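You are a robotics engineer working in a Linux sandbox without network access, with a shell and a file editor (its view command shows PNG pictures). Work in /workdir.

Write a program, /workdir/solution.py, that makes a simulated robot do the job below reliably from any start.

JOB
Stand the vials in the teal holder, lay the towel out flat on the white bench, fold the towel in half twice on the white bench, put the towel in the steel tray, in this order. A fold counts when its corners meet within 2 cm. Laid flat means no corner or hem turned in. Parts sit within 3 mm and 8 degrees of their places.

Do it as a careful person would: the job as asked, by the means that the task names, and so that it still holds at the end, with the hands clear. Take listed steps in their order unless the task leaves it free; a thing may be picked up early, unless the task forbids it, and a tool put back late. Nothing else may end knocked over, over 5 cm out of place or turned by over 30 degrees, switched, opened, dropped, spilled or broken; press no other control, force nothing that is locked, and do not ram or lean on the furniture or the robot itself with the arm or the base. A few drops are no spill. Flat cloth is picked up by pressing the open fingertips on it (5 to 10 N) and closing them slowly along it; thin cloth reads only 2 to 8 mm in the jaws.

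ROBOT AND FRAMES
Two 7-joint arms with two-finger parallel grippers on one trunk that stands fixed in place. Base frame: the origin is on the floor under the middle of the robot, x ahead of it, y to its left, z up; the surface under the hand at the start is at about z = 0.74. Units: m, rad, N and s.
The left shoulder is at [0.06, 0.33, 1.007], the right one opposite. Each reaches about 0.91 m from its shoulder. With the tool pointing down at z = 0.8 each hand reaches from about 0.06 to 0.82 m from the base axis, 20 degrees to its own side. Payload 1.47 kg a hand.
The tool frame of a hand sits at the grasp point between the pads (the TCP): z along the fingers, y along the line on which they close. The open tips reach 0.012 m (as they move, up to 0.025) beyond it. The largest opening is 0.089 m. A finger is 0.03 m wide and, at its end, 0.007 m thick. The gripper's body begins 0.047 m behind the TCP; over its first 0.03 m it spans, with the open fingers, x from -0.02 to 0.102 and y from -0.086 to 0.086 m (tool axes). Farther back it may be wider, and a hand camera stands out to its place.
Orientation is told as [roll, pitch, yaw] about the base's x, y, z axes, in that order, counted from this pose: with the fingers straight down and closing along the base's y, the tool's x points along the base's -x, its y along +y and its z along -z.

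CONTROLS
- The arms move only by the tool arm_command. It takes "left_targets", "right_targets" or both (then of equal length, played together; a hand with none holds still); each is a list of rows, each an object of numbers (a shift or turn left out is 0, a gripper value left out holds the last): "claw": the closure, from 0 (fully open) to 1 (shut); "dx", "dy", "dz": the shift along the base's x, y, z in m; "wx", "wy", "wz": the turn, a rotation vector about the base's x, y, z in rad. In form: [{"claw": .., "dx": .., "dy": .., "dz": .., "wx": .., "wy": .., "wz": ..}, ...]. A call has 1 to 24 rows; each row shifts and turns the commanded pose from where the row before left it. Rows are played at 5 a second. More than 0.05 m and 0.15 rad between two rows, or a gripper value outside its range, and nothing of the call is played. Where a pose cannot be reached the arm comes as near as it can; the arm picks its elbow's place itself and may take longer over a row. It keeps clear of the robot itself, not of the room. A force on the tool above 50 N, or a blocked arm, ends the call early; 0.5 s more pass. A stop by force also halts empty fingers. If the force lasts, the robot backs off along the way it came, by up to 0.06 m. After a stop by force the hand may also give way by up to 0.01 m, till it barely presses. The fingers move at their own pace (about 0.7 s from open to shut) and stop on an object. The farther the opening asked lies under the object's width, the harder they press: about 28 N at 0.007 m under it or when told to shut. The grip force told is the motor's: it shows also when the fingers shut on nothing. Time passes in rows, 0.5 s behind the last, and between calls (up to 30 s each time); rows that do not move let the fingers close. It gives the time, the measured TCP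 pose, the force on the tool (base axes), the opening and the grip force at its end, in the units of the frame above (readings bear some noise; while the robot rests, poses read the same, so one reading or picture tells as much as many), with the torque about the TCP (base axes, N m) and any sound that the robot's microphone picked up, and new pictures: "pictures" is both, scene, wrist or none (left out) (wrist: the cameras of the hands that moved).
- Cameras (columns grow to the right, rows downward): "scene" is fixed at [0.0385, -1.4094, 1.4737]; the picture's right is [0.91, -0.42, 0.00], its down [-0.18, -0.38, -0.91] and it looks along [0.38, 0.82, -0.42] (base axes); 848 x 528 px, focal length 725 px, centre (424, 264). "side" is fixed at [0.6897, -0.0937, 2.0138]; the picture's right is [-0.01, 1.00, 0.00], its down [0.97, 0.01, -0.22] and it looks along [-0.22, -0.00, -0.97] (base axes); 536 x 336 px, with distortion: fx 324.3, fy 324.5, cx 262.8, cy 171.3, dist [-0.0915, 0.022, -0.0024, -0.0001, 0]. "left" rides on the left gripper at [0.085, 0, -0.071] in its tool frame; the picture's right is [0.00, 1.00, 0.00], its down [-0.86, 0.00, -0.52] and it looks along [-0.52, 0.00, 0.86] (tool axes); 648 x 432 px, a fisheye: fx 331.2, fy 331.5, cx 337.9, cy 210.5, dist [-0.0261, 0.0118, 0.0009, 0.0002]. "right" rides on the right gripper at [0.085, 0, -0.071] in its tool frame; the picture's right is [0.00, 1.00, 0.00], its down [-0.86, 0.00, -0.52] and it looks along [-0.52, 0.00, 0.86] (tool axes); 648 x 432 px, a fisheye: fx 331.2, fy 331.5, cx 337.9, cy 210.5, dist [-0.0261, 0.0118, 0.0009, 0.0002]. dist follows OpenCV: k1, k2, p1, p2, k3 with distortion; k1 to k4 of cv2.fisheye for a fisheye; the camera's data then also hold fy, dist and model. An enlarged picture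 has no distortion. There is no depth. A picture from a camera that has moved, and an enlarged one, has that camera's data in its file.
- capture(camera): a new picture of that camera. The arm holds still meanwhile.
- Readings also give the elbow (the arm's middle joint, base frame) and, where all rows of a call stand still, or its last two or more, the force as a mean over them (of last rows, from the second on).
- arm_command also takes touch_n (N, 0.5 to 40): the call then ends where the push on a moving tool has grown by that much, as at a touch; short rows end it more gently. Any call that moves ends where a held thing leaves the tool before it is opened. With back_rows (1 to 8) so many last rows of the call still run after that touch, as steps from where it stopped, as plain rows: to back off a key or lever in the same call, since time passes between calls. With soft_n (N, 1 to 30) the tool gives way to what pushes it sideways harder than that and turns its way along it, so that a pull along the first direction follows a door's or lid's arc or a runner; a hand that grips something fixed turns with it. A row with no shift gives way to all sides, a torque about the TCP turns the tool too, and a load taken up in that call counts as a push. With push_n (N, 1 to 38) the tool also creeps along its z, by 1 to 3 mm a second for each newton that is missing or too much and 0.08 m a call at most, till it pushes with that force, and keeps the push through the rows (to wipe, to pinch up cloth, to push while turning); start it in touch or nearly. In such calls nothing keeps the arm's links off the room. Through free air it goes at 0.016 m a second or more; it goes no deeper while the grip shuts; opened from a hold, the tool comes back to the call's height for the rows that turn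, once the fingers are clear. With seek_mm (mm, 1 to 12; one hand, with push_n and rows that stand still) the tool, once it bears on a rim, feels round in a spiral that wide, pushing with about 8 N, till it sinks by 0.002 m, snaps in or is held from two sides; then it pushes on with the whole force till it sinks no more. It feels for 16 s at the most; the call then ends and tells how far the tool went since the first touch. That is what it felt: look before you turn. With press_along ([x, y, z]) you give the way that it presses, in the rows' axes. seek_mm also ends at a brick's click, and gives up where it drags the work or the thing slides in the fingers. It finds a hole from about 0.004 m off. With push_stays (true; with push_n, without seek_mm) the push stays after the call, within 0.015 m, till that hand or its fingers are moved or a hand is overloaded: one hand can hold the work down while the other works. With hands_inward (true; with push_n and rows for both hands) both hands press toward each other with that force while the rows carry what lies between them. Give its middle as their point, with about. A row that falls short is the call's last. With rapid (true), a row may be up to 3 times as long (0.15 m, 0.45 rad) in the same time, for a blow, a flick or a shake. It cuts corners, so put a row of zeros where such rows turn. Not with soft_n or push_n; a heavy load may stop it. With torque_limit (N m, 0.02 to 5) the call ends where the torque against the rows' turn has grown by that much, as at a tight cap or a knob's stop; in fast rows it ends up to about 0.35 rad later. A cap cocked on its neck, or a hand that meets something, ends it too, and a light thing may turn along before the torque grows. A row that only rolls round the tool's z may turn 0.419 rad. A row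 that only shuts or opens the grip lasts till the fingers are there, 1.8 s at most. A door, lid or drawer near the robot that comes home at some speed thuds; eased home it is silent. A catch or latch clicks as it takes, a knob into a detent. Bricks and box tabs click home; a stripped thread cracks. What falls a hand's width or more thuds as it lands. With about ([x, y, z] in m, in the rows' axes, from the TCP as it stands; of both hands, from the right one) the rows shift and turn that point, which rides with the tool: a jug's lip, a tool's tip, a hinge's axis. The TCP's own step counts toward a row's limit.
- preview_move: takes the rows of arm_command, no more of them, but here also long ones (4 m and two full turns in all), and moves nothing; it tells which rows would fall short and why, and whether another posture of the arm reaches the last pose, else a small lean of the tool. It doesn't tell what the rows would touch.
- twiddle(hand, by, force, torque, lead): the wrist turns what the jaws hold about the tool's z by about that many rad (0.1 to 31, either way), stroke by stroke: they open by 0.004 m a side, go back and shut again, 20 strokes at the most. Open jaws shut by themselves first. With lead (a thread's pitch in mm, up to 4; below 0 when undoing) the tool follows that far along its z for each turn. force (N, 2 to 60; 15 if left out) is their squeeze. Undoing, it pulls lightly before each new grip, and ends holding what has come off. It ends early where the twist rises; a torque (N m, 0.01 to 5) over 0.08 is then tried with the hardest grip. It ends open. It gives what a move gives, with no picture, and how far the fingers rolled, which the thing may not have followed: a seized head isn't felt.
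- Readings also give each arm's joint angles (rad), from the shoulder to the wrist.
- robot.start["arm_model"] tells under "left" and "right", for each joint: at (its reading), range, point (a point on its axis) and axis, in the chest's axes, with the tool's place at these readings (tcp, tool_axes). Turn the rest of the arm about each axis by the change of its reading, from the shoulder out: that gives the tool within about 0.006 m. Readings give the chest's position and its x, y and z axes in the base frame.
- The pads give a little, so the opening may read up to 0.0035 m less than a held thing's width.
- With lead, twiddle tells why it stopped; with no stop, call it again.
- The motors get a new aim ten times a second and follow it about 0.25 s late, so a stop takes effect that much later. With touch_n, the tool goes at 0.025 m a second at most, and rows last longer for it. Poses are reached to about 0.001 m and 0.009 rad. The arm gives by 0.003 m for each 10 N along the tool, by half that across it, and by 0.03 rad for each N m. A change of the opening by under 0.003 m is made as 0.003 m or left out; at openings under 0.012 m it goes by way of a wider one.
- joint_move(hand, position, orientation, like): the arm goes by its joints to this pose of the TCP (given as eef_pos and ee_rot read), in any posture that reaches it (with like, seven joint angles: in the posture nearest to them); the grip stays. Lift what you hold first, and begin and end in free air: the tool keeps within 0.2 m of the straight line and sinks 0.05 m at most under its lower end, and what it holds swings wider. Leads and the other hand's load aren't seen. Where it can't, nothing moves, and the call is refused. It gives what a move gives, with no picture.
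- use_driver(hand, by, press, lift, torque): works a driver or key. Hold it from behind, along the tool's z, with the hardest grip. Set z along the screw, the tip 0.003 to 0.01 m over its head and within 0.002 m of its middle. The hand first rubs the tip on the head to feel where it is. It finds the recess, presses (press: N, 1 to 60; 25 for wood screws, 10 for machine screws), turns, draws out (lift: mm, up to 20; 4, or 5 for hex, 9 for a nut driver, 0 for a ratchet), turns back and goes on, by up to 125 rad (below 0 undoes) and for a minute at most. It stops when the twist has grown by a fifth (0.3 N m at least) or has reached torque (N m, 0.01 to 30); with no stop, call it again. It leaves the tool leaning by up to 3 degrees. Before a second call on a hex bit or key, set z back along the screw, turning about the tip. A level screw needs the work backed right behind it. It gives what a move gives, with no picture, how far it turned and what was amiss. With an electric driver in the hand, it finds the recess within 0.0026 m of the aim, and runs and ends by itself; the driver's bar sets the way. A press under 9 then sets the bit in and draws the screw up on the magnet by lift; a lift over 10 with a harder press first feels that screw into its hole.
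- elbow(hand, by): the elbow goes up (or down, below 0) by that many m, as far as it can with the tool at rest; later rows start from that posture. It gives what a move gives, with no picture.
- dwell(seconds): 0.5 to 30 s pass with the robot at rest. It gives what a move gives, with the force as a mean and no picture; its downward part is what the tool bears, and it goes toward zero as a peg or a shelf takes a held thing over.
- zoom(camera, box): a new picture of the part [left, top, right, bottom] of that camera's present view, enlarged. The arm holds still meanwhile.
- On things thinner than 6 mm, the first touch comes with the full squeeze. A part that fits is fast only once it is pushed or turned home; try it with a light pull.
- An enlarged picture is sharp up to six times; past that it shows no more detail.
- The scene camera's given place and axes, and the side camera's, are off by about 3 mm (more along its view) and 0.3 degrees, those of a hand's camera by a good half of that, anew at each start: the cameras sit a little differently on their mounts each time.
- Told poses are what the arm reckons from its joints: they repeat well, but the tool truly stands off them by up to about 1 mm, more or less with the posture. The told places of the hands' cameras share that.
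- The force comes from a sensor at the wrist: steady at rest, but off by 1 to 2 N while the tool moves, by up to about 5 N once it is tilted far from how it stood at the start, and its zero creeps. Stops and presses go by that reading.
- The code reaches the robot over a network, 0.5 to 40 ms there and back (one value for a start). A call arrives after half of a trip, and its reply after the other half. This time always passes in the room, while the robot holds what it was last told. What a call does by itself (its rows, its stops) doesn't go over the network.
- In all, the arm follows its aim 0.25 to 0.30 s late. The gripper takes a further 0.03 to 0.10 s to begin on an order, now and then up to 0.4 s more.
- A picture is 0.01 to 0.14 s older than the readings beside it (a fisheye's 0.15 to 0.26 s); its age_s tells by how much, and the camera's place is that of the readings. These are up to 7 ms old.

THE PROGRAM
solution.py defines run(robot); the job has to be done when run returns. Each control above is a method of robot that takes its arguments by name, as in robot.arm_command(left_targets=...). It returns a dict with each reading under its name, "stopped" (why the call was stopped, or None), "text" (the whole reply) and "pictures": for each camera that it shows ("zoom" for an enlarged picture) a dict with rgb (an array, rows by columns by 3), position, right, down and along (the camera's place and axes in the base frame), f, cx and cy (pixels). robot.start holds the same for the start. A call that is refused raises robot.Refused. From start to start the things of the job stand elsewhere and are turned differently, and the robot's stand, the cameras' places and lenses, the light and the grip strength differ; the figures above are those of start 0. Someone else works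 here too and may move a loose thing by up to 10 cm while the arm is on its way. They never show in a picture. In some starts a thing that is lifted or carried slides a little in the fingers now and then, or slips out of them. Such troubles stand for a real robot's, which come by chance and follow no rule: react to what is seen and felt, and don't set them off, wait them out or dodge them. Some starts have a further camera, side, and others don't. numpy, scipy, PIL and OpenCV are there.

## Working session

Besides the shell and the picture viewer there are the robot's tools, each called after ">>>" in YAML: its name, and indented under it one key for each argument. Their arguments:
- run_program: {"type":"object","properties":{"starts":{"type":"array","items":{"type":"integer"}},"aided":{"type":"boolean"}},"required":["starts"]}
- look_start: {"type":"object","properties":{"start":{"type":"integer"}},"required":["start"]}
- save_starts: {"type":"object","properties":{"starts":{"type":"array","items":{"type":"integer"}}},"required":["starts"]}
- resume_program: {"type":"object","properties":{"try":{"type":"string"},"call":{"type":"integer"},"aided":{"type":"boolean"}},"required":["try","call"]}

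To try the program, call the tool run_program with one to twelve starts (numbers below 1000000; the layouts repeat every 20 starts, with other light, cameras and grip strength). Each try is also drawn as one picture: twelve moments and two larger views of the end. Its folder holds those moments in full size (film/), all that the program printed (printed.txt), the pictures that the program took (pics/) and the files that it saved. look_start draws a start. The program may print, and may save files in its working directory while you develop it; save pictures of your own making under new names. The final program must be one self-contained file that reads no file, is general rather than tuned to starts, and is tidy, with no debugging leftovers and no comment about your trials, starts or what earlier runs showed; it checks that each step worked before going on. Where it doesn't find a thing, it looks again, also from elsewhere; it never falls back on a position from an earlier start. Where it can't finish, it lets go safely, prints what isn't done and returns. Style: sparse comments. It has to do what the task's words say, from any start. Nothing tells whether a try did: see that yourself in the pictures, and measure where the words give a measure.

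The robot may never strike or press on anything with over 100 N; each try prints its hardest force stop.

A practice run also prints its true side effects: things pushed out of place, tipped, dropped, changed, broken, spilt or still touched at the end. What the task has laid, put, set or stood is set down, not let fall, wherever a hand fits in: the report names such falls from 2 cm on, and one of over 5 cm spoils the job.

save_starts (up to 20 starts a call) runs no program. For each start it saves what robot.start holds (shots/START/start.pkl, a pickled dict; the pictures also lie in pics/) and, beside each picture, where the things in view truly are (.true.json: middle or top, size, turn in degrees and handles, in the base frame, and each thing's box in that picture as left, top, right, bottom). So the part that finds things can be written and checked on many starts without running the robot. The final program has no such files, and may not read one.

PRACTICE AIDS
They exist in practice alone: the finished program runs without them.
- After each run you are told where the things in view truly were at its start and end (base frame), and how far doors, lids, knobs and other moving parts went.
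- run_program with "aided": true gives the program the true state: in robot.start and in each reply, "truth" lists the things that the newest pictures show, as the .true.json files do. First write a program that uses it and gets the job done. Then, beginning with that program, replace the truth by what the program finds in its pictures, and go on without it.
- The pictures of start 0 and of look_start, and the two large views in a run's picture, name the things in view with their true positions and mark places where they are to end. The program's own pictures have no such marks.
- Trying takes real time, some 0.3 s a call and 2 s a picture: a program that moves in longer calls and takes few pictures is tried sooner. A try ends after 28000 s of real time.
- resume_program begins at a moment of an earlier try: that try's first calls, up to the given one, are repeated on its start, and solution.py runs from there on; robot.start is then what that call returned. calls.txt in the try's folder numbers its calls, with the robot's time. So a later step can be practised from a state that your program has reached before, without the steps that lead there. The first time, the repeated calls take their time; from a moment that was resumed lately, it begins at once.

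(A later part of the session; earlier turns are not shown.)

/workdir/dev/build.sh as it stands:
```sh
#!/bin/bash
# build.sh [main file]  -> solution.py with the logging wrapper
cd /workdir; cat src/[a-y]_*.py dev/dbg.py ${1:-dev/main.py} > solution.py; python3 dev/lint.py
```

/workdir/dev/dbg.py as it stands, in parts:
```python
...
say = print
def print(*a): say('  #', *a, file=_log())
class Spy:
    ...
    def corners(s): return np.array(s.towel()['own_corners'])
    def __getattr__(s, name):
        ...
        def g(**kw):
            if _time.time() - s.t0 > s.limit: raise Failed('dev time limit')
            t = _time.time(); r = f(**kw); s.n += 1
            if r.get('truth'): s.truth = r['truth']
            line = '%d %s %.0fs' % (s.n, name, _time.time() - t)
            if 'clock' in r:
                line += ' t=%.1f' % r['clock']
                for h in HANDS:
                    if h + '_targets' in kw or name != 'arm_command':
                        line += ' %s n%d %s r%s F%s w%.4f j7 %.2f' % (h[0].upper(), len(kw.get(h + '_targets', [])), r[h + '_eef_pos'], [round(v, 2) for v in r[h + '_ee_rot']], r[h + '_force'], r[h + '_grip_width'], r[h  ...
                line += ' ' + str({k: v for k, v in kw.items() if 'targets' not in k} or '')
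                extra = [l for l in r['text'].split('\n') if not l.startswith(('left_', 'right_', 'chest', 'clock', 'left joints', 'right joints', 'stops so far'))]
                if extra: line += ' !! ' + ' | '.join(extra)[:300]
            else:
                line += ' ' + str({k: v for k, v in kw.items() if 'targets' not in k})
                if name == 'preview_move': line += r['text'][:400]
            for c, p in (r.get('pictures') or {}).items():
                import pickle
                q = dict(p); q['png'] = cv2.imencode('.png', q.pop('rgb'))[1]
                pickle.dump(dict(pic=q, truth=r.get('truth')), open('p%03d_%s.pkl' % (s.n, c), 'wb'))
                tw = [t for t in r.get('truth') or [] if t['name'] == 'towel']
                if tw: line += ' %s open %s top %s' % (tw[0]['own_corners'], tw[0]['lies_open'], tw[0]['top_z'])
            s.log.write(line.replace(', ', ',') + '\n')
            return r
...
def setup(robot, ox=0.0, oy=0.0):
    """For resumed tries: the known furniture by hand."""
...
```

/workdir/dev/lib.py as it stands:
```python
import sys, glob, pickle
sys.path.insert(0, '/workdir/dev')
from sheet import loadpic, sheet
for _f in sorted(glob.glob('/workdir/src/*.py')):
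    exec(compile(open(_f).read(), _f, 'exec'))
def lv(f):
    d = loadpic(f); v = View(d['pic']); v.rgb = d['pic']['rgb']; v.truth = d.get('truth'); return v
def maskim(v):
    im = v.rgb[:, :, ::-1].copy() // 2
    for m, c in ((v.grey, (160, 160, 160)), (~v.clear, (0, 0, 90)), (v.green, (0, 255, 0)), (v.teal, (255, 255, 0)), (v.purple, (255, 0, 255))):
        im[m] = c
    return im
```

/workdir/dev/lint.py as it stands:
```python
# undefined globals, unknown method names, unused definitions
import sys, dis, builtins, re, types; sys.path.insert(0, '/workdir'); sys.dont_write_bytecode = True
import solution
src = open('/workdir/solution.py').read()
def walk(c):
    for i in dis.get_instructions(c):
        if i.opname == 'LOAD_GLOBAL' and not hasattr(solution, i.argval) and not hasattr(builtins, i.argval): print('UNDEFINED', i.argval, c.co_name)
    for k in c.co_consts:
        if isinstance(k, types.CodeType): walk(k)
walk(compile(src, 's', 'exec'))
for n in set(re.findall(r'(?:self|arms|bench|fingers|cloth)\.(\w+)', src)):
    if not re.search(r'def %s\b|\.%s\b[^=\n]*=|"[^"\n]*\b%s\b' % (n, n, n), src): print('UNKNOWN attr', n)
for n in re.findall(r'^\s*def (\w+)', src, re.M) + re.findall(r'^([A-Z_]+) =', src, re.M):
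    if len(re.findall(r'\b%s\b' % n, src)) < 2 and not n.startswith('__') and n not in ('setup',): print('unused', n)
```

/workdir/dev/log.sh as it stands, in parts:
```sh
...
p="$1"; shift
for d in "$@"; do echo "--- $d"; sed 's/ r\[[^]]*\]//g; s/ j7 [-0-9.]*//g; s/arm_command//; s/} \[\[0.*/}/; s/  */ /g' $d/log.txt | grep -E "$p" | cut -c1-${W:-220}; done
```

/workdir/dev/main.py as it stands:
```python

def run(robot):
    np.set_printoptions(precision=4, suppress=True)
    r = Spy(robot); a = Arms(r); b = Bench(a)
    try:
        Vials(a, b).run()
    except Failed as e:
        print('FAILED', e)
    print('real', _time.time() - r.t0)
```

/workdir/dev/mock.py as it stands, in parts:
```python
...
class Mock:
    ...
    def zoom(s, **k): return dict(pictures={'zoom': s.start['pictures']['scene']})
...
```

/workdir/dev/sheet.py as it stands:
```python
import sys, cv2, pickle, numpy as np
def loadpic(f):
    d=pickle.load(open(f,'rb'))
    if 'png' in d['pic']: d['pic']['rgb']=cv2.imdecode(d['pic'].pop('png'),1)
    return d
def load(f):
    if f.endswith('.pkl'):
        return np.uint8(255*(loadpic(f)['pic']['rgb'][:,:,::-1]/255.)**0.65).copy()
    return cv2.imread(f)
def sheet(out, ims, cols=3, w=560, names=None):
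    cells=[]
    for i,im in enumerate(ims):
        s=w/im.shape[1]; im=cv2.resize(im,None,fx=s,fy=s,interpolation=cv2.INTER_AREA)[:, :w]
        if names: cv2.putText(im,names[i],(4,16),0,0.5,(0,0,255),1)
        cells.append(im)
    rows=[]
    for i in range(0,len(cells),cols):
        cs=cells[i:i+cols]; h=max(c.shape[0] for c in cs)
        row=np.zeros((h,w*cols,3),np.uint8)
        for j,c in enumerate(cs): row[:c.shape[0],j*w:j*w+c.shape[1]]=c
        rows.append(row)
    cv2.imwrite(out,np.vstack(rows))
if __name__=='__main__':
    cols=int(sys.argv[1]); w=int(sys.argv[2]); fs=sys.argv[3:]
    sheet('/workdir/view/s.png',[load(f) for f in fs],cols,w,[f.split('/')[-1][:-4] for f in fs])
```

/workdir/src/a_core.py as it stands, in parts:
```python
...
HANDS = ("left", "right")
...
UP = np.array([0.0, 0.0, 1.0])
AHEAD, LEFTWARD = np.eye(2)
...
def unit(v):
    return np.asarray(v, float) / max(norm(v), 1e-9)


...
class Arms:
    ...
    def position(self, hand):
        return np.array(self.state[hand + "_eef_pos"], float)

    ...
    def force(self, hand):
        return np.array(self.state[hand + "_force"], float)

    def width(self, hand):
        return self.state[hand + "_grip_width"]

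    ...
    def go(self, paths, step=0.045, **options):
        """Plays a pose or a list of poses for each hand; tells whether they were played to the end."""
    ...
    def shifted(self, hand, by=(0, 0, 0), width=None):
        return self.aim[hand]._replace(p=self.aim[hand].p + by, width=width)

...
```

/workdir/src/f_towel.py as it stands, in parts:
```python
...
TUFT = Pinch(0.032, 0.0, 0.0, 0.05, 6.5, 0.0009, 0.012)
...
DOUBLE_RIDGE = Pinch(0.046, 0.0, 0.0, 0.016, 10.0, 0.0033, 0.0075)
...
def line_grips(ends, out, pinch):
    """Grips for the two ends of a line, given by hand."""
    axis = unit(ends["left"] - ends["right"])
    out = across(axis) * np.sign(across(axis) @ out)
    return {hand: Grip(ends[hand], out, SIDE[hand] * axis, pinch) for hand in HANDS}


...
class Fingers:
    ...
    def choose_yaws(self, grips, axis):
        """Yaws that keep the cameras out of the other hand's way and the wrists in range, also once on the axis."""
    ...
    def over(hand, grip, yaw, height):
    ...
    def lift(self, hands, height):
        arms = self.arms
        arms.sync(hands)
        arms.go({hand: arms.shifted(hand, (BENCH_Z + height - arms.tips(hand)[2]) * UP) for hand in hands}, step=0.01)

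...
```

```bash
cd /workdir && python3 dev/sum.py runs/029_* ; python3 dev/packs.py runs/029_*;  ST=fold_once python3 dev/packs.py runs/029_*
```

```text
240: V1 wide 1 0.23/m7 |spread diag w3.1,2.3 0.54/m117 hem w2.7,2.7 0.95/m3 |once w2.3,2.7 0.48/m3/D10 shake w0.8 w1.2 0.40/m60/D368 |spread diag w2.3,2.3 0.54/m51 hem w10.5,2.7 0.97/m6 |once w2.7,2.7 0.49/m13/D24 |again unseen 0.49/m13/D24 unseen 0.49/m13/D24 unseen 0.49/m13/D24 unseen 0.49/m12/D24 shake w2.0 0.34/m44/D299 |spread hem w2.7,3.1 0.50/m31 hem w2.7,2.0 0.91/m27 hem w2.7,2.7 0.95/m7 |once w2.3,2.3 0.48/m6/D13 |again w9.7,3.1 w10.1,9.4 w9.7,7.0 FAILED dev time limit 2419s
241: V1 wide 0 0.23/m11 |spread diag w3.0,1.9 0.58/m95 hem w1.9,3.0 0.98/m5 |once w2.2,3.0 0.53/m17/D33 shake w0.0 w1.5 lost@96 0.24/m26/D232 |spread diag w1.9,2.2 0.47/m40 diag w3.3,3.7 0.43/m60 hem w3.0,4.1 0.46/m37 shake w1.9 0.40/m34 diag w3.0,4.1 0.69/m21 hem w3.3,4.8 0.71/m18 hem w2.2,4.1 0.71/m32 shake w2.2 0.27/m36 shake w3.3 0.27/m65 |spread diag w3.3,4.8 FAILED dev time limit 2417s
242: V3 wide 0 0.23/m9 |spread diag w2.6,2.3 0.56/m50 0.55/m48 hem w2.6,2.3 0.96/m5 |once w2.3,2.6 0.53/m15/D36 |again w10.6,2.6 w10.9,2.3 w10.6,2.3 0.30/m50/D148 shake w2.0 REACH@129 0.39/m35/D336 |spread diag w2.6,4.0 0.52/m56 hem w2.0,2.6 0.92/m25 hem w2.6,2.6 0.95/m17 hem w2.6,3.3 0.94/m25 hem w2.6,2.6 0.94/m16 hem w2.6,2.3 0.93/m16 hem w2.6,2.3 0.94/m17 hem w2.6,3.3 0.91/m14 shake w2.6 FAILED dev time limit 2411s
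244: V5 wide 0 0.22/m9 |spread diag w3.1,2.0 0.55/m69 0.54/m114 hem w2.7,2.7 0.96/m8 |once w2.7,2.7 0.48/m3/D7 |again w2.0,2.7 w2.0,3.5 w3.5,3.5 0.24/m11/D34 |stow w3.9,2.7 w3.9,3.1 w3.9,3.9 0.27/m18/D25 shake w2.7 0.33/m15/D241 |spread hem w2.7,4.3 0.49/m17 hem w3.1,3.5 0.50/m14 hem w3.1,3.5 0.50/m15 shake w2.3 FAILED dev time limit 2404s
245: V4 wide 1 0.23/m9 |spread diag w3.2,2.9 0.59/m74 hem w2.9,2.9 0.95/m7 |once w2.9,2.9 0.52/m17/D35 |again w10.8,3.6 w11.6,3.6 w10.4,3.6 0.30/m22/D110 shake w0.0 w0.0 w0.0 0.29/m20/D100 |spread diag w2.3,2.0 0.39/m52 hem w2.3,2.9 0.92/m25 hem w2.9,2.9 0.92/m6 hem w2.9,2.0 0.96/m7 |once w2.9,2.3 0.48/m11/D14 |again w3.6,10.8 w3.6,3.6 0.26/m12/D35 |stow w2.3,2.3 w2.9,3.2 w3.6,4.4 FAILED dev time limit 2427s
246: V6 wide 1 0.22/m8 |spread diag w2.0,2.0 0.53/m138 hem w2.3,2.9 0.96/m9 |once w2.9,2.9 0.49/m6/D12 |again w4.3,3.5 0.25/m14/D27 |stow w2.9,3.2 w3.5,3.5 0.27/m21/D38 shake w2.3 0.28/m73/D440 |spread hem w2.0,4.1 0.84/m30 hem w2.3,3.5 0.91/m17 hem w2.9,3.2 0.89/m30 hem w2.0,3.2 0.92/m18 hem w2.0,2.9 0.88/m28 hem w2.0,3.5 0.90/m19 hem w1.7,3.2 0.88/m30 hem FAILED dev time limit 2400s
247: V5 wide 1 0.23/m10 |spread diag w2.8,2.8 0.54/m53 hem w2.8,2.8 0.97/m14 hem w2.8,2.4 0.98/m12 hem w2.8,2.8 0.97/m13 hem w2.8,2.8 0.96/m10 |once w2.8,2.8 0.50/m9/D23 |again w9.2,10.8 w9.6,10.8 w3.2,11.6 0.31/m29/D147 shake w0.4 w2.0 0.27/m19/D221 |spread diag w4.0,2.4 0.36/m26 hem w3.2,3.6 0.88/m26 hem w3.6,2.4 0.96/m22 hem w3.2,2.0 0.94/m16 hem FAILED dev time limit 2405s
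251: V4 wide 0 0.24/m17 |spread diag w2.0,1.7 0.54/m49 0.55/m100 hem w2.7,2.7 0.96/m5 |once w2.4,2.4 0.51/m13/D30 |again w4.1,4.4 0.25/m18/D39 |stow w4.8,5.4 0.27/m10/D51 DONE 990s
255: V4 wide 0 0.24/m18 |spread diag w2.9,2.9 0.52/m68 0.53/m92 hem w2.6,3.2 0.95/m10 |once w2.6,2.9 0.51/m17/D44 |again w3.2,3.8 w3.8,3.8 0.27/m23/D48 |stow w4.5,3.8 0.28/m21/D47 DONE 1098s
259: V3 wide 0 0.24/m18 |spread diag w2.8,2.5 0.54/m55 0.54/m91 hem w3.1,3.1 0.95/m7 |once w2.8,2.8 0.51/m11/D41 |again w4.5,2.5 w4.5,2.5 w4.5,2.5 0.26/m14/D40 |stow w4.8,3.9 0.27/m16/D44 shake w2.0 0.32/m17/D262 |spread hem w2.8,4.5 0.45/m12 hem w2.8,3.1 0.48/m24 hem w2.8,3.1 0.49/m25 shake w2.5 0.36/m29 hem w3.6,3.1 FAILED dev time limit 2412s
263: V3 wide 0 0.23/m11 |spread diag w2.4,2.1 0.54/m69 hem w2.8,2.8 0.97/m8 |once w2.4,2.8 0.49/m5/D4 |again w5.9,3.5 0.25/m10/D20 |stow w3.5,4.6 0.26/m8/D14 shake w0.0 w1.0 0.36/m46/D313 |spread hem w7.3,3.5 0.66/m33 hem w2.8,3.5 0.88/m23 hem w7.3,2.8 0.96/m9 |once w2.8,2.8 0.50/m10/D7 |again w2.4,3.5 w3.5,3.5 FAILED dev time limit 2403s
268: V5 wide 0 0.23/m10 |spread diag w2.8,2.8 0.56/m98 hem w2.8,2.8 0.97/m8 |once w2.8,2.8 0.49/m5/D4 |again w3.6,4.8 0.26/m6/D13 |stow w4.0,4.0 0.25/m5/D17 DONE 1152s
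029:244 again w 3.5,3.5 sides [185 182 184 164] rag 9 miss 11 D 34 [[-21,8,6,8],[-9,3,5,1],[12,0,2,3]]
029:244 stow w 3.9,3.9 sides [210 187 177 178] rag 13 miss 18 D 25 [[-10,11,9,-10],[-2,6,4,-8],[2,0,1,1]]
029:245 again w 10.4,3.6 sides [203 202 192 191] rag 40 miss 22 D 110 [[-32,-8,37,3],[48,-48,-37,37],[4,0,0,0]]
029:245 again w 0.0 sides [203 206 189 186] rag 34 miss 20 D 100 [[-32,-13,42,2],[40,-48,-28,36],[2,0,0,0]]
029:245 again w 3.6,3.6 sides [193 185 177 178] rag 8 miss 12 D 35 [[4,5,12,-20],[4,4,2,-8],[0,2,12,3]]
029:246 again w 4.3,3.5 sides [182 178 187 176] rag 3 miss 14 D 27 [[-10,6,8,-4],[8,7,-10,-4],[0,0,10,18]]
029:246 stow w 3.5,3.5 sides [179 195 205 176] rag 16 miss 21 D 38 [[-10,9,6,-4],[16,12,-17,-10],[0,0,9,16]]
029:247 again w 3.2,11.6 sides [219 205 206 181] rag 35 miss 29 D 147 [[-35,-5,52,-12],[-8,-3,71,-61],[0,5,9,0]]
029:247 again w 2.0 sides [187 163 187 162] rag 20 miss 19 D 221 [[-52,-84,46,92],[3,-88,39,45],[1,4,1,0]]
029:251 again w 4.1,4.4 sides [182 179 197 169] rag 4 miss 18 D 39 [[-22,10,14,-2],[6,-2,16,-19],[2,0,0,7]]
029:251 stow w 4.8,5.4 sides [189 188 196 172] rag 5 miss 10 D 51 [[-10,10,12,-14],[8,-10,23,-20],[2,0,2,8]]
029:255 again w 3.8,3.8 sides [190 182 193 184] rag 14 miss 23 D 48 [[5,7,7,-19],[1,10,14,-26],[0,5,6,13]]
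029:255 stow w 4.5,3.8 sides [195 178 198 185] rag 16 miss 21 D 47 [[8,6,9,-22],[4,8,12,-22],[0,6,6,15]]
029:259 again w 4.5,2.5 sides [183 175 197 184] rag 3 miss 14 D 40 [[-3,0,-5,9],[14,-26,8,4],[6,0,5,8]]
029:259 stow w 4.8,3.9 sides [191 179 198 187] rag 9 miss 16 D 44 [[-7,15,-10,1],[14,-24,4,6],[5,0,3,4]]
029:263 again w 5.9,3.5 sides [182 176 184 184] rag 4 miss 10 D 20 [[-10,1,6,2],[8,-4,-2,-2],[11,0,2,7]]
029:263 stow w 3.5,4.6 sides [184 178 184 184] rag 3 miss 8 D 14 [[-6,1,5,1],[6,0,-2,-4],[4,0,1,7]]
029:268 again w 3.6,4.8 sides [182 182 180 181] rag 3 miss 6 D 13 [[-7,2,3,3],[3,0,0,-4],[0,1,2,4]]
029:268 stow w 4.0,4.0 sides [181 180 180 179] rag 2 miss 5 D 17 [[-10,2,6,2],[4,0,-3,-2],[0,2,1,3]]
029:240 _once w 2.3,2.7 sides [361 171 362 169] rag 3 miss 3 D [7, 10] [[5,5,0],[7,7,0]]
029:240 _once w 2.7,2.7 sides [369 178 355 170] rag 6 miss 13 D [9, 24] [[11,21,-4],[9,1,2]]
029:240 _once w 2.3,2.3 sides [358 172 363 173] rag 4 miss 6 D [8, 13] [[-1,0,8],[2,12,-5]]
029:241 _once w 2.2,3.0 sides [364 174 369 196] rag 11 miss 17 D [18, 33] [[18,28,0],[18,1,4]]
029:241 _once w 1.5 sides [306 123 277 119] rag 23 miss 26 D [27, 106] [[-8,-106,4],[10,-25,0]]
029:242 _once w 2.3,2.6 sides [359 173 371 198] rag 10 miss 15 D [19, 36] [[16,32,0],[19,-2,0]]
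029:244 _once w 2.7,2.7 sides [363 173 361 170] rag 2 miss 3 D [3, 7] [[3,-1,1],[7,-2,1]]
029:245 _once w 2.9,2.9 sides [359 169 375 196] rag 12 miss 17 D [18, 35] [[17,31,0],[18,-2,0]]
029:245 _once w 2.9,2.3 sides [360 180 349 172] rag 3 miss 11 D [7, 14] [[-10,7,6],[-7,-2,-1]]
029:246 _once w 2.9,2.9 sides [355 178 363 173] rag 2 miss 6 D [10, 12] [[8,-3,9],[3,-1,9]]
029:247 _once w 2.8,2.8 sides [364 176 354 182] rag 5 miss 9 D [10, 23] [[7,20,10],[-8,-5,-2]]
029:251 _once w 2.4,2.4 sides [355 166 365 195] rag 8 miss 13 D [6, 30] [[-5,4,1],[-12,-27,6]]
029:255 _once w 2.6,2.9 sides [364 195 363 170] rag 10 miss 17 D [18, 44] [[-14,0,11],[-25,-35,11]]
029:259 _once w 2.8,2.8 sides [361 167 368 192] rag 6 miss 11 D [17, 41] [[5,36,-18],[17,-2,0]]
029:263 _once w 2.4,2.8 sides [350 180 361 177] rag 3 miss 5 D [3, 4] [[-1,3,1],[2,3,1]]
029:263 _once w 2.8,2.8 sides [361 182 349 177] rag 3 miss 10 D [6, 7] [[6,2,-2],[6,2,-1]]
029:268 _once w 2.8,2.8 sides [358 177 355 178] rag 3 miss 5 D [2, 4] [[0,2,1],[3,2,1]]
```

```bash
cd /workdir && SKIP=2 COLS=8 MAX=4 PACK=1 python3 dev/story.py runs/029_start{241,242,245,251,255,259,247,244,263,268}
```

```text
(no output)
```

View /workdir/view/s.png

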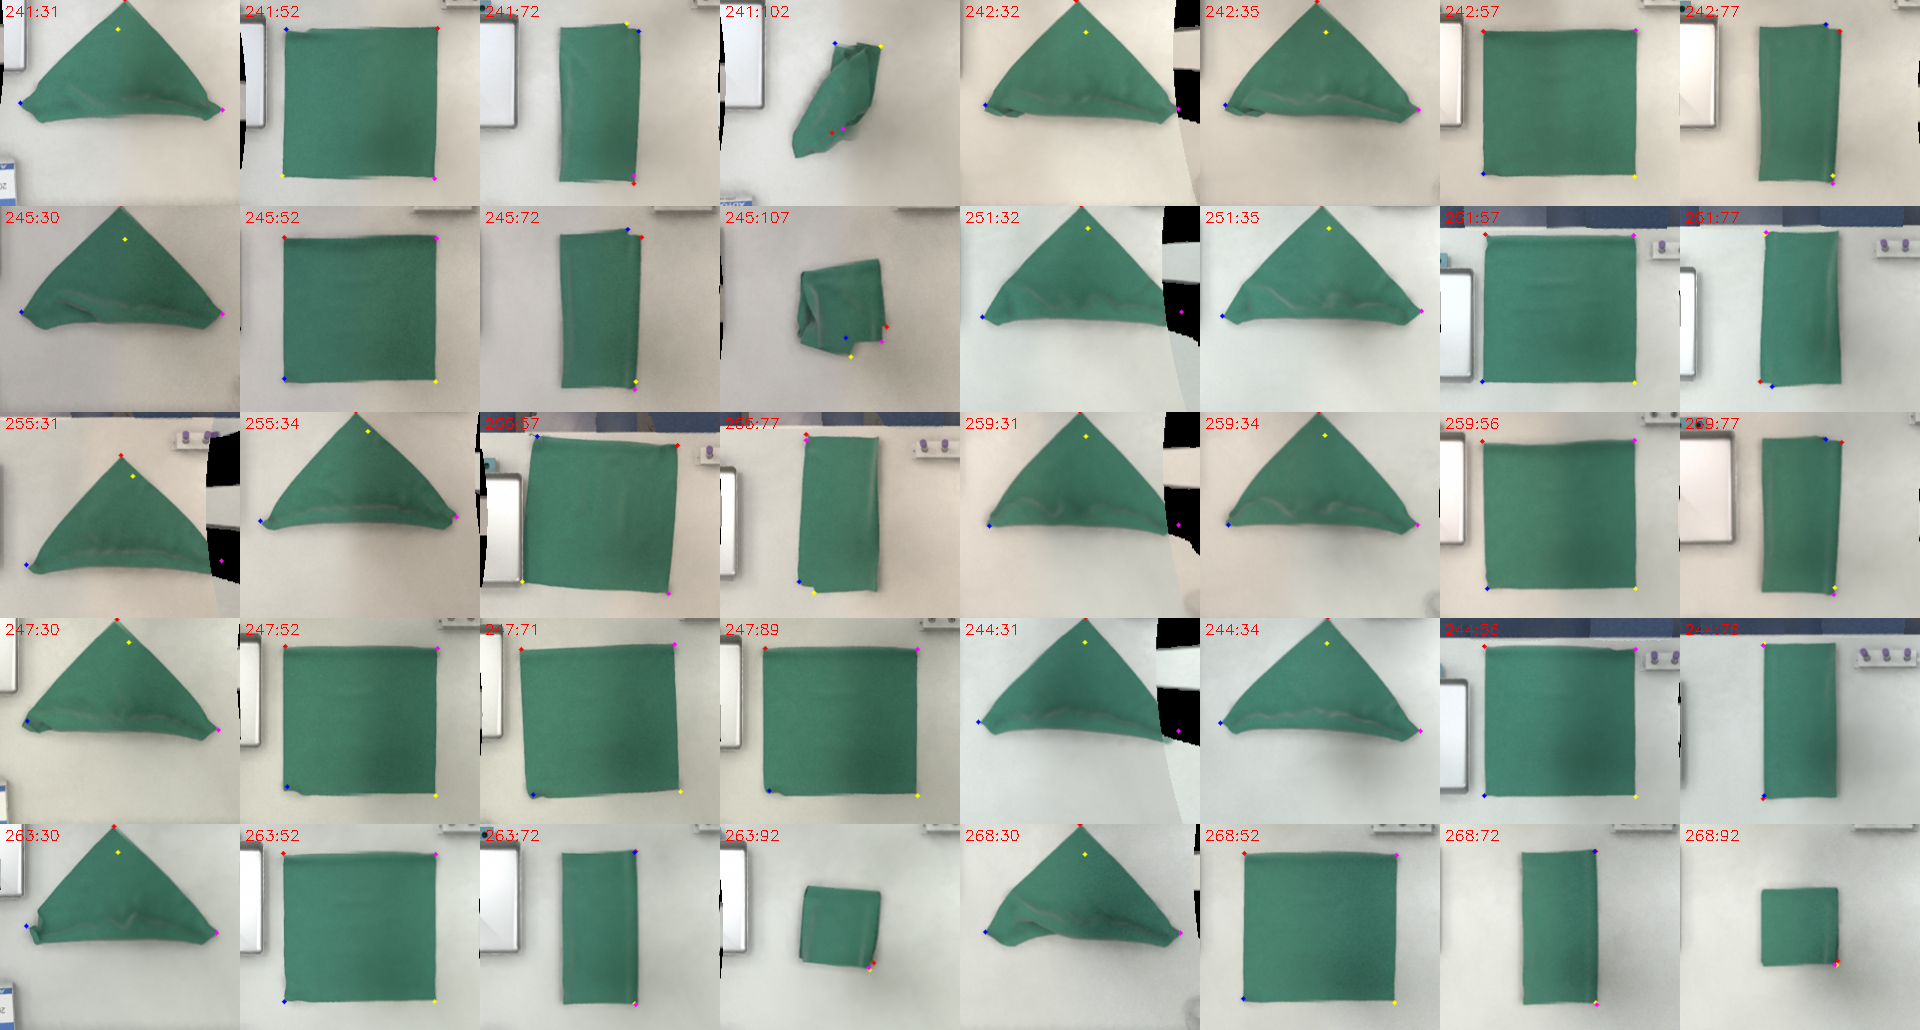

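```bash
cd /workdir && awk '/== fold_once/{f=1} f{print} /== fold_again|NOTE shake/{if(f) exit}' runs/029_start245/log.txt | sed 's/ j7 [-0-9.]*//g; s/arm_command//; s/} \[\[0.*/}/; s/  */ /g' | cut -c1-260; grep -m3 -E "# cloth" runs/029_start245/log.txt | tail -1; ls runs/029_start{241,242,245,251,255,259,268}/p0[67]*zoom*; python3 dev/sheet.py 4 480 runs/029_start{241,242,245,251,255,259,268,263}/p0[67]*zoom*
```

```text
 # == fold_once
53 3s t=92.1 R n9 [0.5032,-0.1503,1.1396] r[-0.0,-0.01,-1.53] F[-0.1,0.4,0.0] w0.0156 
54 3s t=94.5 L n9 [0.4947,0.1637,0.8483] r[0.0,-0.0,-1.53] F[-0.1,-0.3,0.3] w0.0393 R n9 [0.506,-0.1687,0.848] r[-0.01,-0.01,-1.53] F[0.0,0.1,0.0] w0.0396 
55 capture 2s {'camera': 'left'}
 # middle [-0.003500000000000003, -0.006500000000000002] 0.0005000000000000004
 # take left [0.4938 0.177 ] [0.4937 0.1775] 4.75 [ 0. -0.]
56 capture 2s {'camera': 'right'}
 # middle [-0.010000000000000002, 0.005499999999999998] -0.003500000000000003
 # take right [ 0.5062 -0.1808] [ 0.5061 -0.1773] -1.54 [-0. 0.]
57 3s t=96.2 L n5 [0.495,0.1638,0.766] r[0.0,-0.0,-1.53] F[-1.1,0.5,5.3] w0.0396 R n5 [0.507,-0.1639,0.7661] r[0.0,0.0,-1.54] F[0.3,-0.7,5.0] w0.0396 
58 3s t=96.9 L n1 [0.4952,0.1637,0.766] r[0.0,-0.0,-1.53] F[-1.6,0.2,7.9] w0.0396 R n1 [0.5074,-0.1634,0.766] r[0.0,0.0,-1.54] F[-1.1,-0.8,8.4] w0.0400 
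59 6s t=98.6 L n1 [0.4956,0.1632,0.7669] r[0.0,-0.0,-1.53] F[-1.2,0.0,9.9] w0.0220 R n1 [0.5079,-0.1631,0.7669] r[0.01,0.01,-1.54] F[-0.2,0.8,8.8] w0.0227 
60 5s t=99.7 L n1 [0.4959,0.1629,0.7668] r[0.0,-0.0,-1.53] F[-0.1,-0.2,9.3] w0.0123 R n1 [0.5076,-0.1631,0.767] r[0.01,0.01,-1.54] F[-0.9,0.5,9.0] w0.0120 
61 24s t=105.3 L n1 [0.4958,0.1628,0.7664] r[0.0,0.0,-1.53] F[-1.1,0.1,9.2] w0.0029 R n1 [0.5079,-0.1633,0.7665] r[0.01,0.0,-1.54] F[0.8,0.2,8.4] w0.0029 
62 7s t=106.6 L n4 [0.4935,0.1643,0.7951] r[-0.0,0.0,-1.53] F[0.1,-0.3,-0.3] w0.0029 R n4 [0.5056,-0.1644,0.7947] r[0.0,0.0,-1.54] F[0.1,0.3,-0.1] w0.0029 
 # widths [0.0029, 0.0029]
63 26s t=112.0 L n24 [0.6578,0.0406,0.9566] r[0.0,0.0,-2.87] F[0.1,-0.3,0.4] w0.0029 R n24 [0.3401,-0.0479,0.9554] r[0.0,-0.0,-2.88] F[0.3,0.0,-0.2] w0.0029 
64 10s t=113.3 L n3 [0.6628,-0.0026,0.9562] r[0.03,0.05,3.14] F[-0.3,-0.2,0.1] w0.0029 R n3 [0.3352,-0.0057,0.9557] r[-0.0,0.0,3.13] F[0.3,-0.1,0.2] w0.0029 
65 5s t=114.0 L n1 [0.6638,-0.0031,0.9562] r[0.04,0.07,-3.14] F[-0.3,-0.2,0.0] w0.0029 R n1 [0.3342,-0.0057,0.9558] r[-0.0,0.0,3.13] F[0.4,0.0,-0.1] w0.0029 {'touch_n': 2.5}
 # apart 0.3303172889115757 [-0.3 -0.2 0. ] [ 0.4 0. -0.1] 0.0029 0.0029
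66 zoom 2s {'camera': 'scene','box': [113,145,441,418]}
 # peek hang 66 [0.0029, 0.0029]
 # TRUE n66 open 0.08 top 0.945 [[0.33, -0.009, 0.757], [0.316, -0.019, 0.789], [0.671, -0.011, 0.768], [0.687, -0.012, 0.773]] d [17, 36, 341, 356, 357, 371]
67 37s t=119.5 L n24 [0.6616,-0.0382,0.8327] r[-0.18,0.15,3.13] F[-0.2,-0.4,0.7] w0.0029 R n24 [0.3345,-0.0432,0.8316] r[-0.28,-0.0,3.14] F[0.5,-0.3,0.3] w0.0029 
68 16s t=121.4 L n6 [0.6574,-0.0832,0.7698] r[-0.24,0.29,3.1] F[0.0,-0.1,0.9] w0.0029 R n6 [0.3347,-0.091,0.7685] r[-0.43,-0.0,3.13] F[0.4,0.3,0.5] w0.0029 
69 10s t=123.3 L n6 [0.6572,-0.0839,0.8792] r[-0.24,0.29,3.1] F[-0.6,-0.1,0.5] w0.0175 R n6 [0.3345,-0.0908,0.8791] r[-0.43,0.0,3.13] F[0.7,0.0,0.5] w0.0175 
70 3s t=126.9 L n15 [0.4993,0.1464,1.1387] r[-0.01,0.0,-1.57] F[-0.2,-0.2,0.5] w0.0148 R n15 [0.5,-0.1562,1.1383] r[-0.0,0.0,1.57] F[-0.3,-0.1,-0.1] w0.0175 
71 capture 3s {'camera': 'left'}
72 capture 2s {'camera': 'right'}
 # cloth share 0.520 whole 1 ragged 0.012 sides [0.359 0.169 0.375 0.196] missing [0.003 0.001 0.005 0.017] quad [[0.324, -0.098], [0.682, -0.084], [0.684, 0.085], [0.309, 0.098]]
 # TRUE n72 open 0.53 top 0.755 [[0.329, 0.096, 0.741], [0.312, 0.065, 0.741], [0.669, 0.083, 0.741], [0.687, 0.081, 0.741]] d [18, 35, 340, 357, 358, 375]
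 # == fold_again
  # cloth share 0.951 whole 1 ragged 0.003 sides [0.359 0.34  0.358 0.341] missing [0.005 0.002 0.007 0.001] quad [[0.323, 0.178], [0.336, -0.181], [0.676, -0.181], [0.664, 0.176]]
runs/029_start241/p066_zoom.pkl
runs/029_start242/p071_zoom.pkl
runs/029_start245/p066_zoom.pkl
runs/029_start251/p071_zoom.pkl
runs/029_start255/p071_zoom.pkl
runs/029_start259/p071_zoom.pkl
runs/029_start268/p066_zoom.pkl
```

View /workdir/view/s.png

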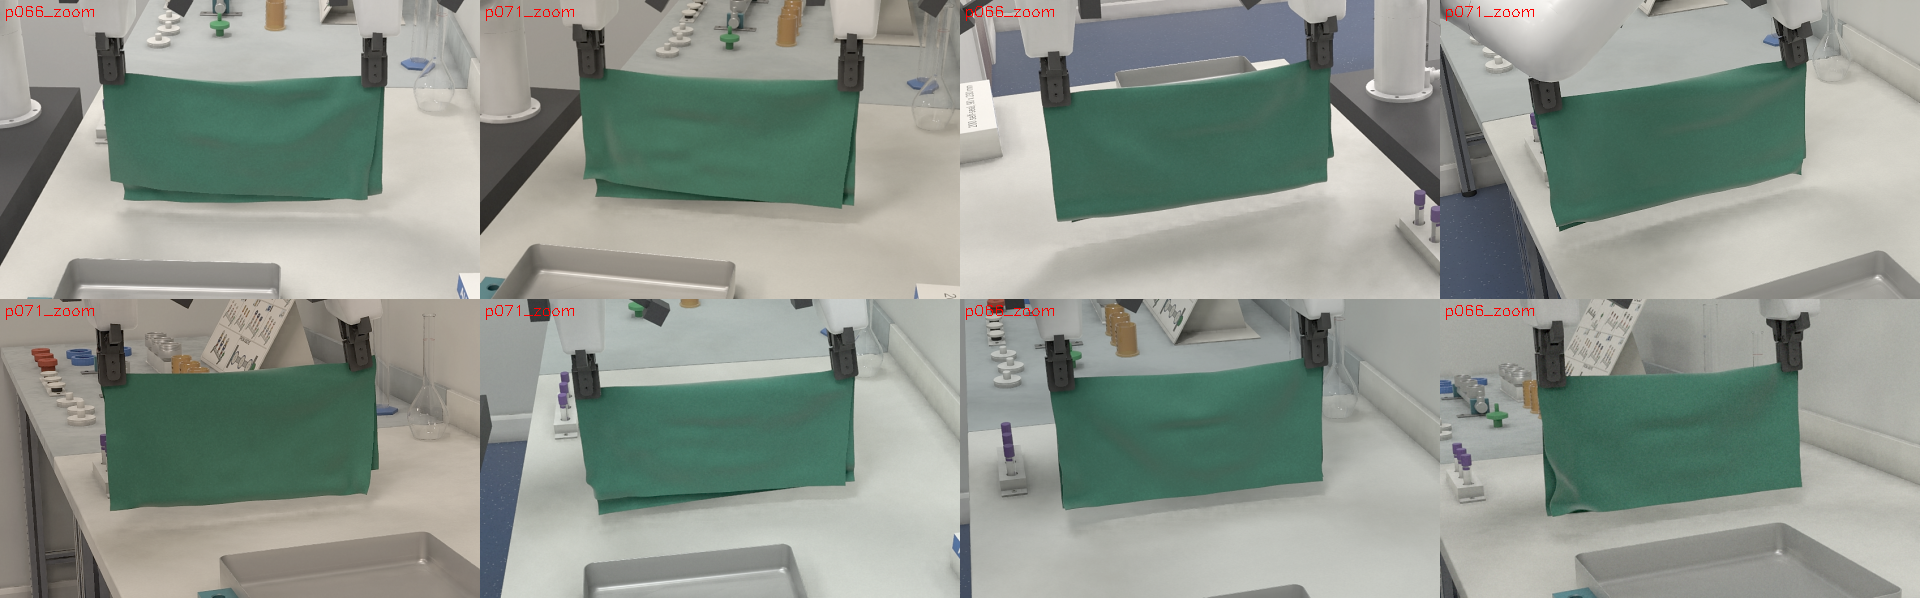

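```bash
cd /workdir
cat > dev/pinch2.py <<'E'
# first pinch of each fold_again: aim against the true middle of each layer, widths closed -> lifted
import sys, re, numpy as np
for d in sys.argv[1:]:
    L = open(d + '/log.txt').read().split('\n'); c = None; held = None; stage = ''
    for i, l in enumerate(L):
        if '# ==' in l: stage = l.split()[-1]
        if 'TRUE' in l:
            c = np.array(eval(re.search(r'\[\[.*?\]\]', l)[0])) * 1000
            if stage == 'spread' and c[:, 2].max() > 1000: held = c[:, 2] > np.sort(c[:, 2])[1]
        if '# cloth' in l: q = np.array(eval(l.split('quad ')[1])) * 1000
        if '== fold_again' not in l: continue
        pts = {}; ws = []
        for m in L[i + 1:]:
            t = re.search(r'take (\w+) \[.*?\] \[(.*?)\] -?\d', m)
            if t: pts[t[1]] = np.array(t[2].split(), float) * 1000
            w = re.findall(r' w(0\.\d+)', m)
            if len(w) == 2: ws.append((np.array(w, float) * 1000).round(1))
            if '# widths' in m or '# ==' in m: break
        if len(pts) < 2 or '# widths' not in m: continue
        k = 0 if c[:, 1].mean() > q[:, 1].mean() else 1; p = pts[('left', 'right')[k]]
        print(d.split('/')[-1].replace('_start', ':'), 'n' + L[i + 1].split()[0], 'LR'[k], 'aim-top %+.0f aim-bot %+.0f' % (p[0] - c[held, 0].mean(), p[0] - c[~held, 0].mean()),
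              'inset top %.0f bot %.0f' % tuple(abs(p[1] - c[s, 1].mean()) for s in (held, ~held)), 'open', [float(w[k]) for w in ws[-3:]], 'closed', [float(w[1 - k]) for w in ws[-2:]])
E
python3 dev/pinch2.py runs/02[6-9]_*
```

```text
026:125 n80 R aim-top +182 aim-bot -176 inset top 4 bot 8 open [14.4, 3.6, 3.6] closed [6.0, 4.1]
026:127 n119 R aim-top +182 aim-bot -174 inset top 0 bot 4 open [14.4, 3.6, 3.6] closed [4.0, 4.0]
026:131 n126 L aim-top +175 aim-bot -181 inset top 7 bot 10 open [15.6, 8.8, 5.2] closed [6.0, 4.0]
026:148 n114 R aim-top +177 aim-bot -179 inset top 6 bot 4 open [13.7, 5.6, 5.6] closed [6.4, 3.9]
027:160 n183 R aim-top +2 aim-bot -2 inset top 6 bot 8 open [15.6, 7.7, 5.3] closed [4.8, 4.8]
027:161 n108 L aim-top -1 aim-bot +3 inset top 3 bot 2 open [14.4, 5.1, 2.6] closed [3.2, 2.6]
027:162 n177 L aim-top -9 aim-bot -2 inset top 4 bot 6 open [15.2, 11.6, 11.2] closed [8.8, 3.6]
027:164 n147 R aim-top +4 aim-bot -2 inset top 4 bot 3 open [16.1, 5.9, 4.7] closed [3.7, 3.7]
027:188 n147 R aim-top -1 aim-bot -4 inset top 8 bot 7 open [14.0, 3.1, 2.8] closed [4.5, 2.5]
028:200 n89 L aim-top +1 aim-bot -3 inset top 5 bot 4 open [15.2, 4.7, 4.7] closed [5.5, 3.1]
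028:205 n80 L aim-top -5 aim-bot -2 inset top 7 bot 7 open [14.1, 4.7, 4.7] closed [4.7, 4.7]
028:207 n82 L aim-top +0 aim-bot +2 inset top 1 bot 4 open [14.5, 3.5, 2.7] closed [6.5, 2.7]
028:211 n106 R aim-top +2 aim-bot +2 inset top 0 bot 4 open [13.1, 4.5, 4.5] closed [3.8, 3.8]
028:219 n105 R aim-top -1 aim-bot -4 inset top 4 bot 5 open [15.6, 6.0, 5.7] closed [3.6, 3.6]
028:223 n106 R aim-top +1 aim-bot -1 inset top 1 bot 0 open [12.3, 4.8, 4.4] closed [5.3, 4.8]
028:228 n80 L aim-top -1 aim-bot +2 inset top 1 bot 2 open [12.8, 5.2, 2.3] closed [5.2, 4.9]
029:240 n163 L aim-top -2 aim-bot +8 inset top 3 bot 14 open [52.6, 52.6, 16.0] closed [52.6, 16.0]
029:240 n297 L aim-top +2 aim-bot +3 inset top 3 bot 9 open [17.5, 10.1, 9.7] closed [9.4, 3.1]
029:242 n78 L aim-top -8 aim-bot +9 inset top 6 bot 21 open [15.2, 10.9, 10.6] closed [3.3, 2.6]
029:244 n77 R aim-top +1 aim-bot +6 inset top 1 bot 1 open [14.0, 2.7, 2.7] closed [6.6, 2.0]
029:245 n73 L aim-top -10 aim-bot +8 inset top 3 bot 18 open [15.2, 11.2, 10.8] closed [8.5, 3.6]
029:245 n241 R aim-top +10 aim-bot +2 inset top 7 bot 4 open [14.8, 10.8, 10.8] closed [8.8, 3.6]
029:246 n76 L aim-top +1 aim-bot +6 inset top 4 bot 2 open [15.9, 8.7, 4.3] closed [6.4, 3.5]
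029:247 n130 R aim-top +3 aim-bot +2 inset top 16 bot 9 open [16.0, 10.8, 10.8] closed [9.6, 9.2]
029:251 n78 R aim-top +9 aim-bot +0 inset top 4 bot 15 open [15.6, 8.5, 4.4] closed [5.1, 4.1]
029:255 n78 R aim-top +14 aim-bot -6 inset top 5 bot 22 open [15.4, 3.8, 3.8] closed [7.7, 3.2]
029:259 n78 L aim-top -3 aim-bot +8 inset top 4 bot 21 open [14.0, 5.9, 4.5] closed [4.5, 2.5]
029:263 n73 L aim-top -0 aim-bot +0 inset top 4 bot 8 open [15.7, 5.9, 5.9] closed [6.3, 3.5]
029:263 n224 L aim-top -5 aim-bot +1 inset top 3 bot 5 open [14.3, 5.3, 2.4] closed [3.5, 3.5]
029:268 n73 L aim-top -3 aim-bot -1 inset top 5 bot 7 open [14.4, 4.0, 3.6] closed [5.2, 4.8]
```

```bash
cd /workdir && for s in 228 207 200 205; do awk '/== fold_again/{f=1} f&&/peek|zoom|take/{print} /# apart/{if(f) exit}' runs/028_start$s/log.txt | cut -c1-100; done; ls runs/028_start228/*zoom* | tr '\n' ' '; cat dev/exp.py | head -70; cat runs/028_start228/calls.txt | sed -n 78,92p
```

```text
  # take left [0.5007 0.0902] [0.5007 0.0907] 4.71 [-0.  0.]
  # take right [ 0.4997 -0.0881] [ 0.4997 -0.0866] -4.72 [0. 0.]
90 zoom 3s {'camera': 'left','box': [188,105,488,305]} [[0.659,0.09,0.751],[0.341,0.09,0.746],[0.337
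91 zoom 2s {'camera': 'right','box': [188,105,488,305]} [[0.659,0.09,0.751],[0.341,0.09,0.746],[0.33
  #   peek lifted 91 [0.0023, 0.0049]
  # take left [0.5046 0.126 ] [0.5046 0.1255] 4.7 [-0.  0.]
  # take right [ 0.5026 -0.0472] [ 0.5026 -0.0462] -4.72 [0. 0.]
93 zoom 2s {'camera': 'left','box': [188,105,488,305]} [[0.342,0.122,0.743],[0.339,0.116,0.748],[0.6
94 zoom 2s {'camera': 'right','box': [188,105,488,305]} [[0.342,0.122,0.743],[0.339,0.116,0.748],[0.
  #   peek lifted 94 [0.0027, 0.0027]
  # take left [0.4931 0.0916] [0.4931 0.0906] 4.73 [ 0. -0.]
  # take right [ 0.4971 -0.0852] [ 0.4971 -0.0847] -4.69 [-0.  0.]
98 zoom 2s {'camera': 'left','box': [188,105,488,305]} [[0.334,0.083,0.741],[0.335,0.08,0.741],[0.65
99 zoom 3s {'camera': 'right','box': [188,105,488,305]} [[0.334,0.083,0.741],[0.335,0.08,0.741],[0.6
  #   peek lifted 99 [0.0047, 0.0031]
  # take left [0.4936 0.0946] [0.4936 0.0946] 4.75 [ 0. -0.]
  # take right [ 0.5004 -0.0857] [ 0.5004 -0.0857] -4.67 [-0.  0.]
89 zoom 2s {'camera': 'left','box': [188,105,488,305]} [[0.653,0.093,0.751],[0.339,0.086,0.742],[0.3
90 zoom 3s {'camera': 'right','box': [188,105,488,305]} [[0.653,0.093,0.751],[0.339,0.086,0.742],[0.
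  #   peek lifted 90 [0.0047, 0.0047]
runs/028_start228/p020_zoom.pkl runs/028_start228/p021_zoom.pkl runs/028_start228/p025_zoom.pkl runs/028_start228/p044_zoom.pkl runs/028_start228/p045_zoom.pkl runs/028_start228/p048_zoom.pkl runs/028_start228/p067_zoom.pkl runs/028_start228/p068_zoom.pkl runs/028_start228/p072_zoom.pkl runs/028_start228/p079_zoom.pkl runs/028_start228/p090_zoom.pkl runs/028_start228/p091_zoom.pkl runs/028_start228/p094_zoom.pkl runs/028_start228/p103_zoom.pkl 
Z2 = np.zeros(2)
def pinch(a, goals, width=0.04, press=7.0, n=2, hover=0.83):
    a.go({h: [Pose(at(g[0], hover), g[1], width=width), Pose(at(g[0], 0.785), g[1]), Pose(at(g[0], 0.772), g[1]), Pose(at(g[0], 0.767), g[1]), Pose(at(g[0], 0.764), g[1])] for h, g in goals.items()})
    paths = {}
    for h in goals:
        dz = np.clip((a.force(h)[2] - press) * GIVE, -0.002, 0.01)
        paths[h] = [a.shifted(h, [0, 0, dz])] + [a.shifted(h, [0, 0, dz], w) for w in np.linspace(width, 0, n + 1)[1:]]
    a.go(paths)
def release(a, hands, width=0.04, away=(0, 0)):
    a.go({h: [a.shifted(h, width=width), a.shifted(h, [away[0], away[1], 0.0]), a.shifted(h, [away[0], away[1], 0.08])] for h in hands})
def overview(a, x=0.36, y=0.0):
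    a.go({'left': Pose(at([x, y + 0.13], 1.1), 0.1, width=0.089), 'right': Pose(at([x, y - 0.13], 1.1), -0.1, width=0.089)})
_sc = []
def spy(a, p, r=0.06):
    if not _sc: _sc.append(a.look('scene'))
    v = _sc[0]; u = v.project(p); k = r * v.focal[0] / norm(p - v.origin)
    a.zoom('scene', [u[0] - 1.6 * k, u[1] - k, u[0] + 1.6 * k, u[1] + k])
def preview(a, paths):
    rows = {h: [] for h in paths}; last = dict(a.aim)
    for goals in zip(*paths.values()):
        n = int(np.ceil(max(abs(b.yaw - last[h].yaw) for h, b in zip(paths, goals)) / 2.0 + 1e-6))
        for h, b in zip(paths, goals):
            A = last[h]
            ax = [tool_axes(A.yaw + t * (b.yaw - A.yaw), A.lean + t * (b.lean - A.lean)) for t in np.linspace(0, 1, n + 1)]
            for o, w in zip(ax, ax[1:]):
                rows[h].append(dict(zip(("dx", "dy", "dz", "wx", "wy", "wz"), map(float, np.r_[(b.p - A.p) / n, Rotation.from_matrix(w @ o.T).as_rotvec()]))))
            last[h] = b
    return a.robot.preview_move(**{h + '_targets': r for h, r in rows.items()})
def tips(xyz, yaw, lean=Z2, width=None):
    return Pose(xyz - TIP * tool_axes(yaw, lean)[:, 2], yaw, lean, width)
def fold(a, src, dst, yaws, bite, lean=0.0, inset=0.013, w=0.04, zend=0.746):
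    d = unit(sum(dst[h] - src[h] for h in HANDS))
    inw = {h: unit(src[OTHER[h]] - src[h]) for h in HANDS}
    p0 = {h: src[h] + inw[h] * inset + d * (bite[h] - w / 2) for h in HANDS}
    p1 = {h: dst[h] + inw[h] * (inset + 0.001) - d * bite[h] for h in HANDS}
    pinch(a, {h: (p0[h], yaws[h]) for h in HANDS}, n=1, width=w)
    def arc(h):
        out = []
        for t in np.linspace(0, np.pi, 17)[1:]:
            s = (1 - np.cos(t)) / 2
            out.append(tips(at(p0[h] + s * (p1[h] - p0[h]), zend + 0.13 * np.sin(t) ** 1.3), yaws[h], -d * lean * max(0, 2 * t / np.pi - 1)))
        return out
    a.go({h: arc(h) for h in HANDS})
def reach_of(w): return 0.012 + np.sqrt(0.055 ** 2 - (w / 2 - 0.0089) ** 2) - 0.042
def land(a, goals, press):
    """goals: hand -> (xy, yaw, lean, width)"""
    def P(g, z):
        xy, yaw, lean, w = g
        return Pose(at(xy, z + (w / 2 + 0.004) * abs(lean @ across(along(yaw)))) - reach_of(w) * tool_axes(yaw, lean)[:, 2], yaw, lean, w)
    a.go({h: [P(g, z) for z in (0.80, 0.76, 0.748, 0.743, 0.740)] for h, g in goals.items()})
    trim(a, press)
def trim(a, press):
    a.go({h: a.shifted(h, [0, 0, np.clip((a.force(h)[2] - f) * GIVE, -0.004, 0.01)]) for h, f in press.items()})
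def tipzoom(a):
    for h in HANDS: a.zoom(h, [338 - 120, 255 - 110, 338 + 120, 255 + 50])
78 136.4 s capture
79 136.6 s zoom
80 139.0 s arm_command
81 139.1 s capture
82 139.2 s capture
83 140.8 s arm_command
84 141.5 s arm_command
85 142.3 s arm_command
86 143.5 s arm_command
87 145.2 s arm_command
88 150.7 s arm_command
89 152.4 s arm_command
90 152.5 s zoom
91 152.6 s zoom
92 156.3 s arm_command
```

```bash
cd /workdir && cat > dev/x3.py <<'E'

def run(robot):
    r, a, b, t = setup(robot); f = t.fingers
    pinch = DOUBLE_RIDGE._replace(**PARAM)
    ends = {h: a.position(h)[:2] for h in HANDS}; ax = unit(ends['left'] - ends['right'])
    grips = line_grips({h: np.array(PTS[h]) for h in HANDS}, AHEAD, pinch); yaws = f.choose_yaws(grips, LEFTWARD)
    def z():
        for h in SEE: a.zoom(h, [338 - 100, 255 - 110, 338 + 100, 255 + 60])
    a.go({h: [f.over(h, g, yaws[h], k) for k in (0.05, 0.02, 0.009, 0.004, -0.0007)] for h, g in grips.items()})
    def press(n):
        for _ in range(4):
            ex = {h: a.force(h)[2] - n for h in HANDS}
            if max(map(abs, ex.values())) < 1.2: break
            a.go({h: a.shifted(h, ex[h] * 0.0005 * UP) for h in HANDS})
    press(pinch.press); z()
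    for s in STEPS:
        if s > 1: press(s); continue
        a.go({h: a.shifted(h, width=s) for h in HANDS}); z()
    for k in LIFTS:
        f.lift(HANDS, k); z(); say(k, [a.width(h) for h in HANDS], r.corners().round(3).tolist())
E
cat > /tmp/p.py <<'E'
PTS = dict(left=[0.5007, 0.0907], right=[0.4997, -0.0866]); SEE = ('left',)
PARAM = {}; STEPS = (.0285, .0147, 0); LIFTS = (.004, .01, .02, .035, .19)
E
cat dev/x3.py /tmp/p.py > /tmp/m.py; dev/build.sh /tmp/m.py
```

```text
UNKNOWN attr LOOKOUTS
```

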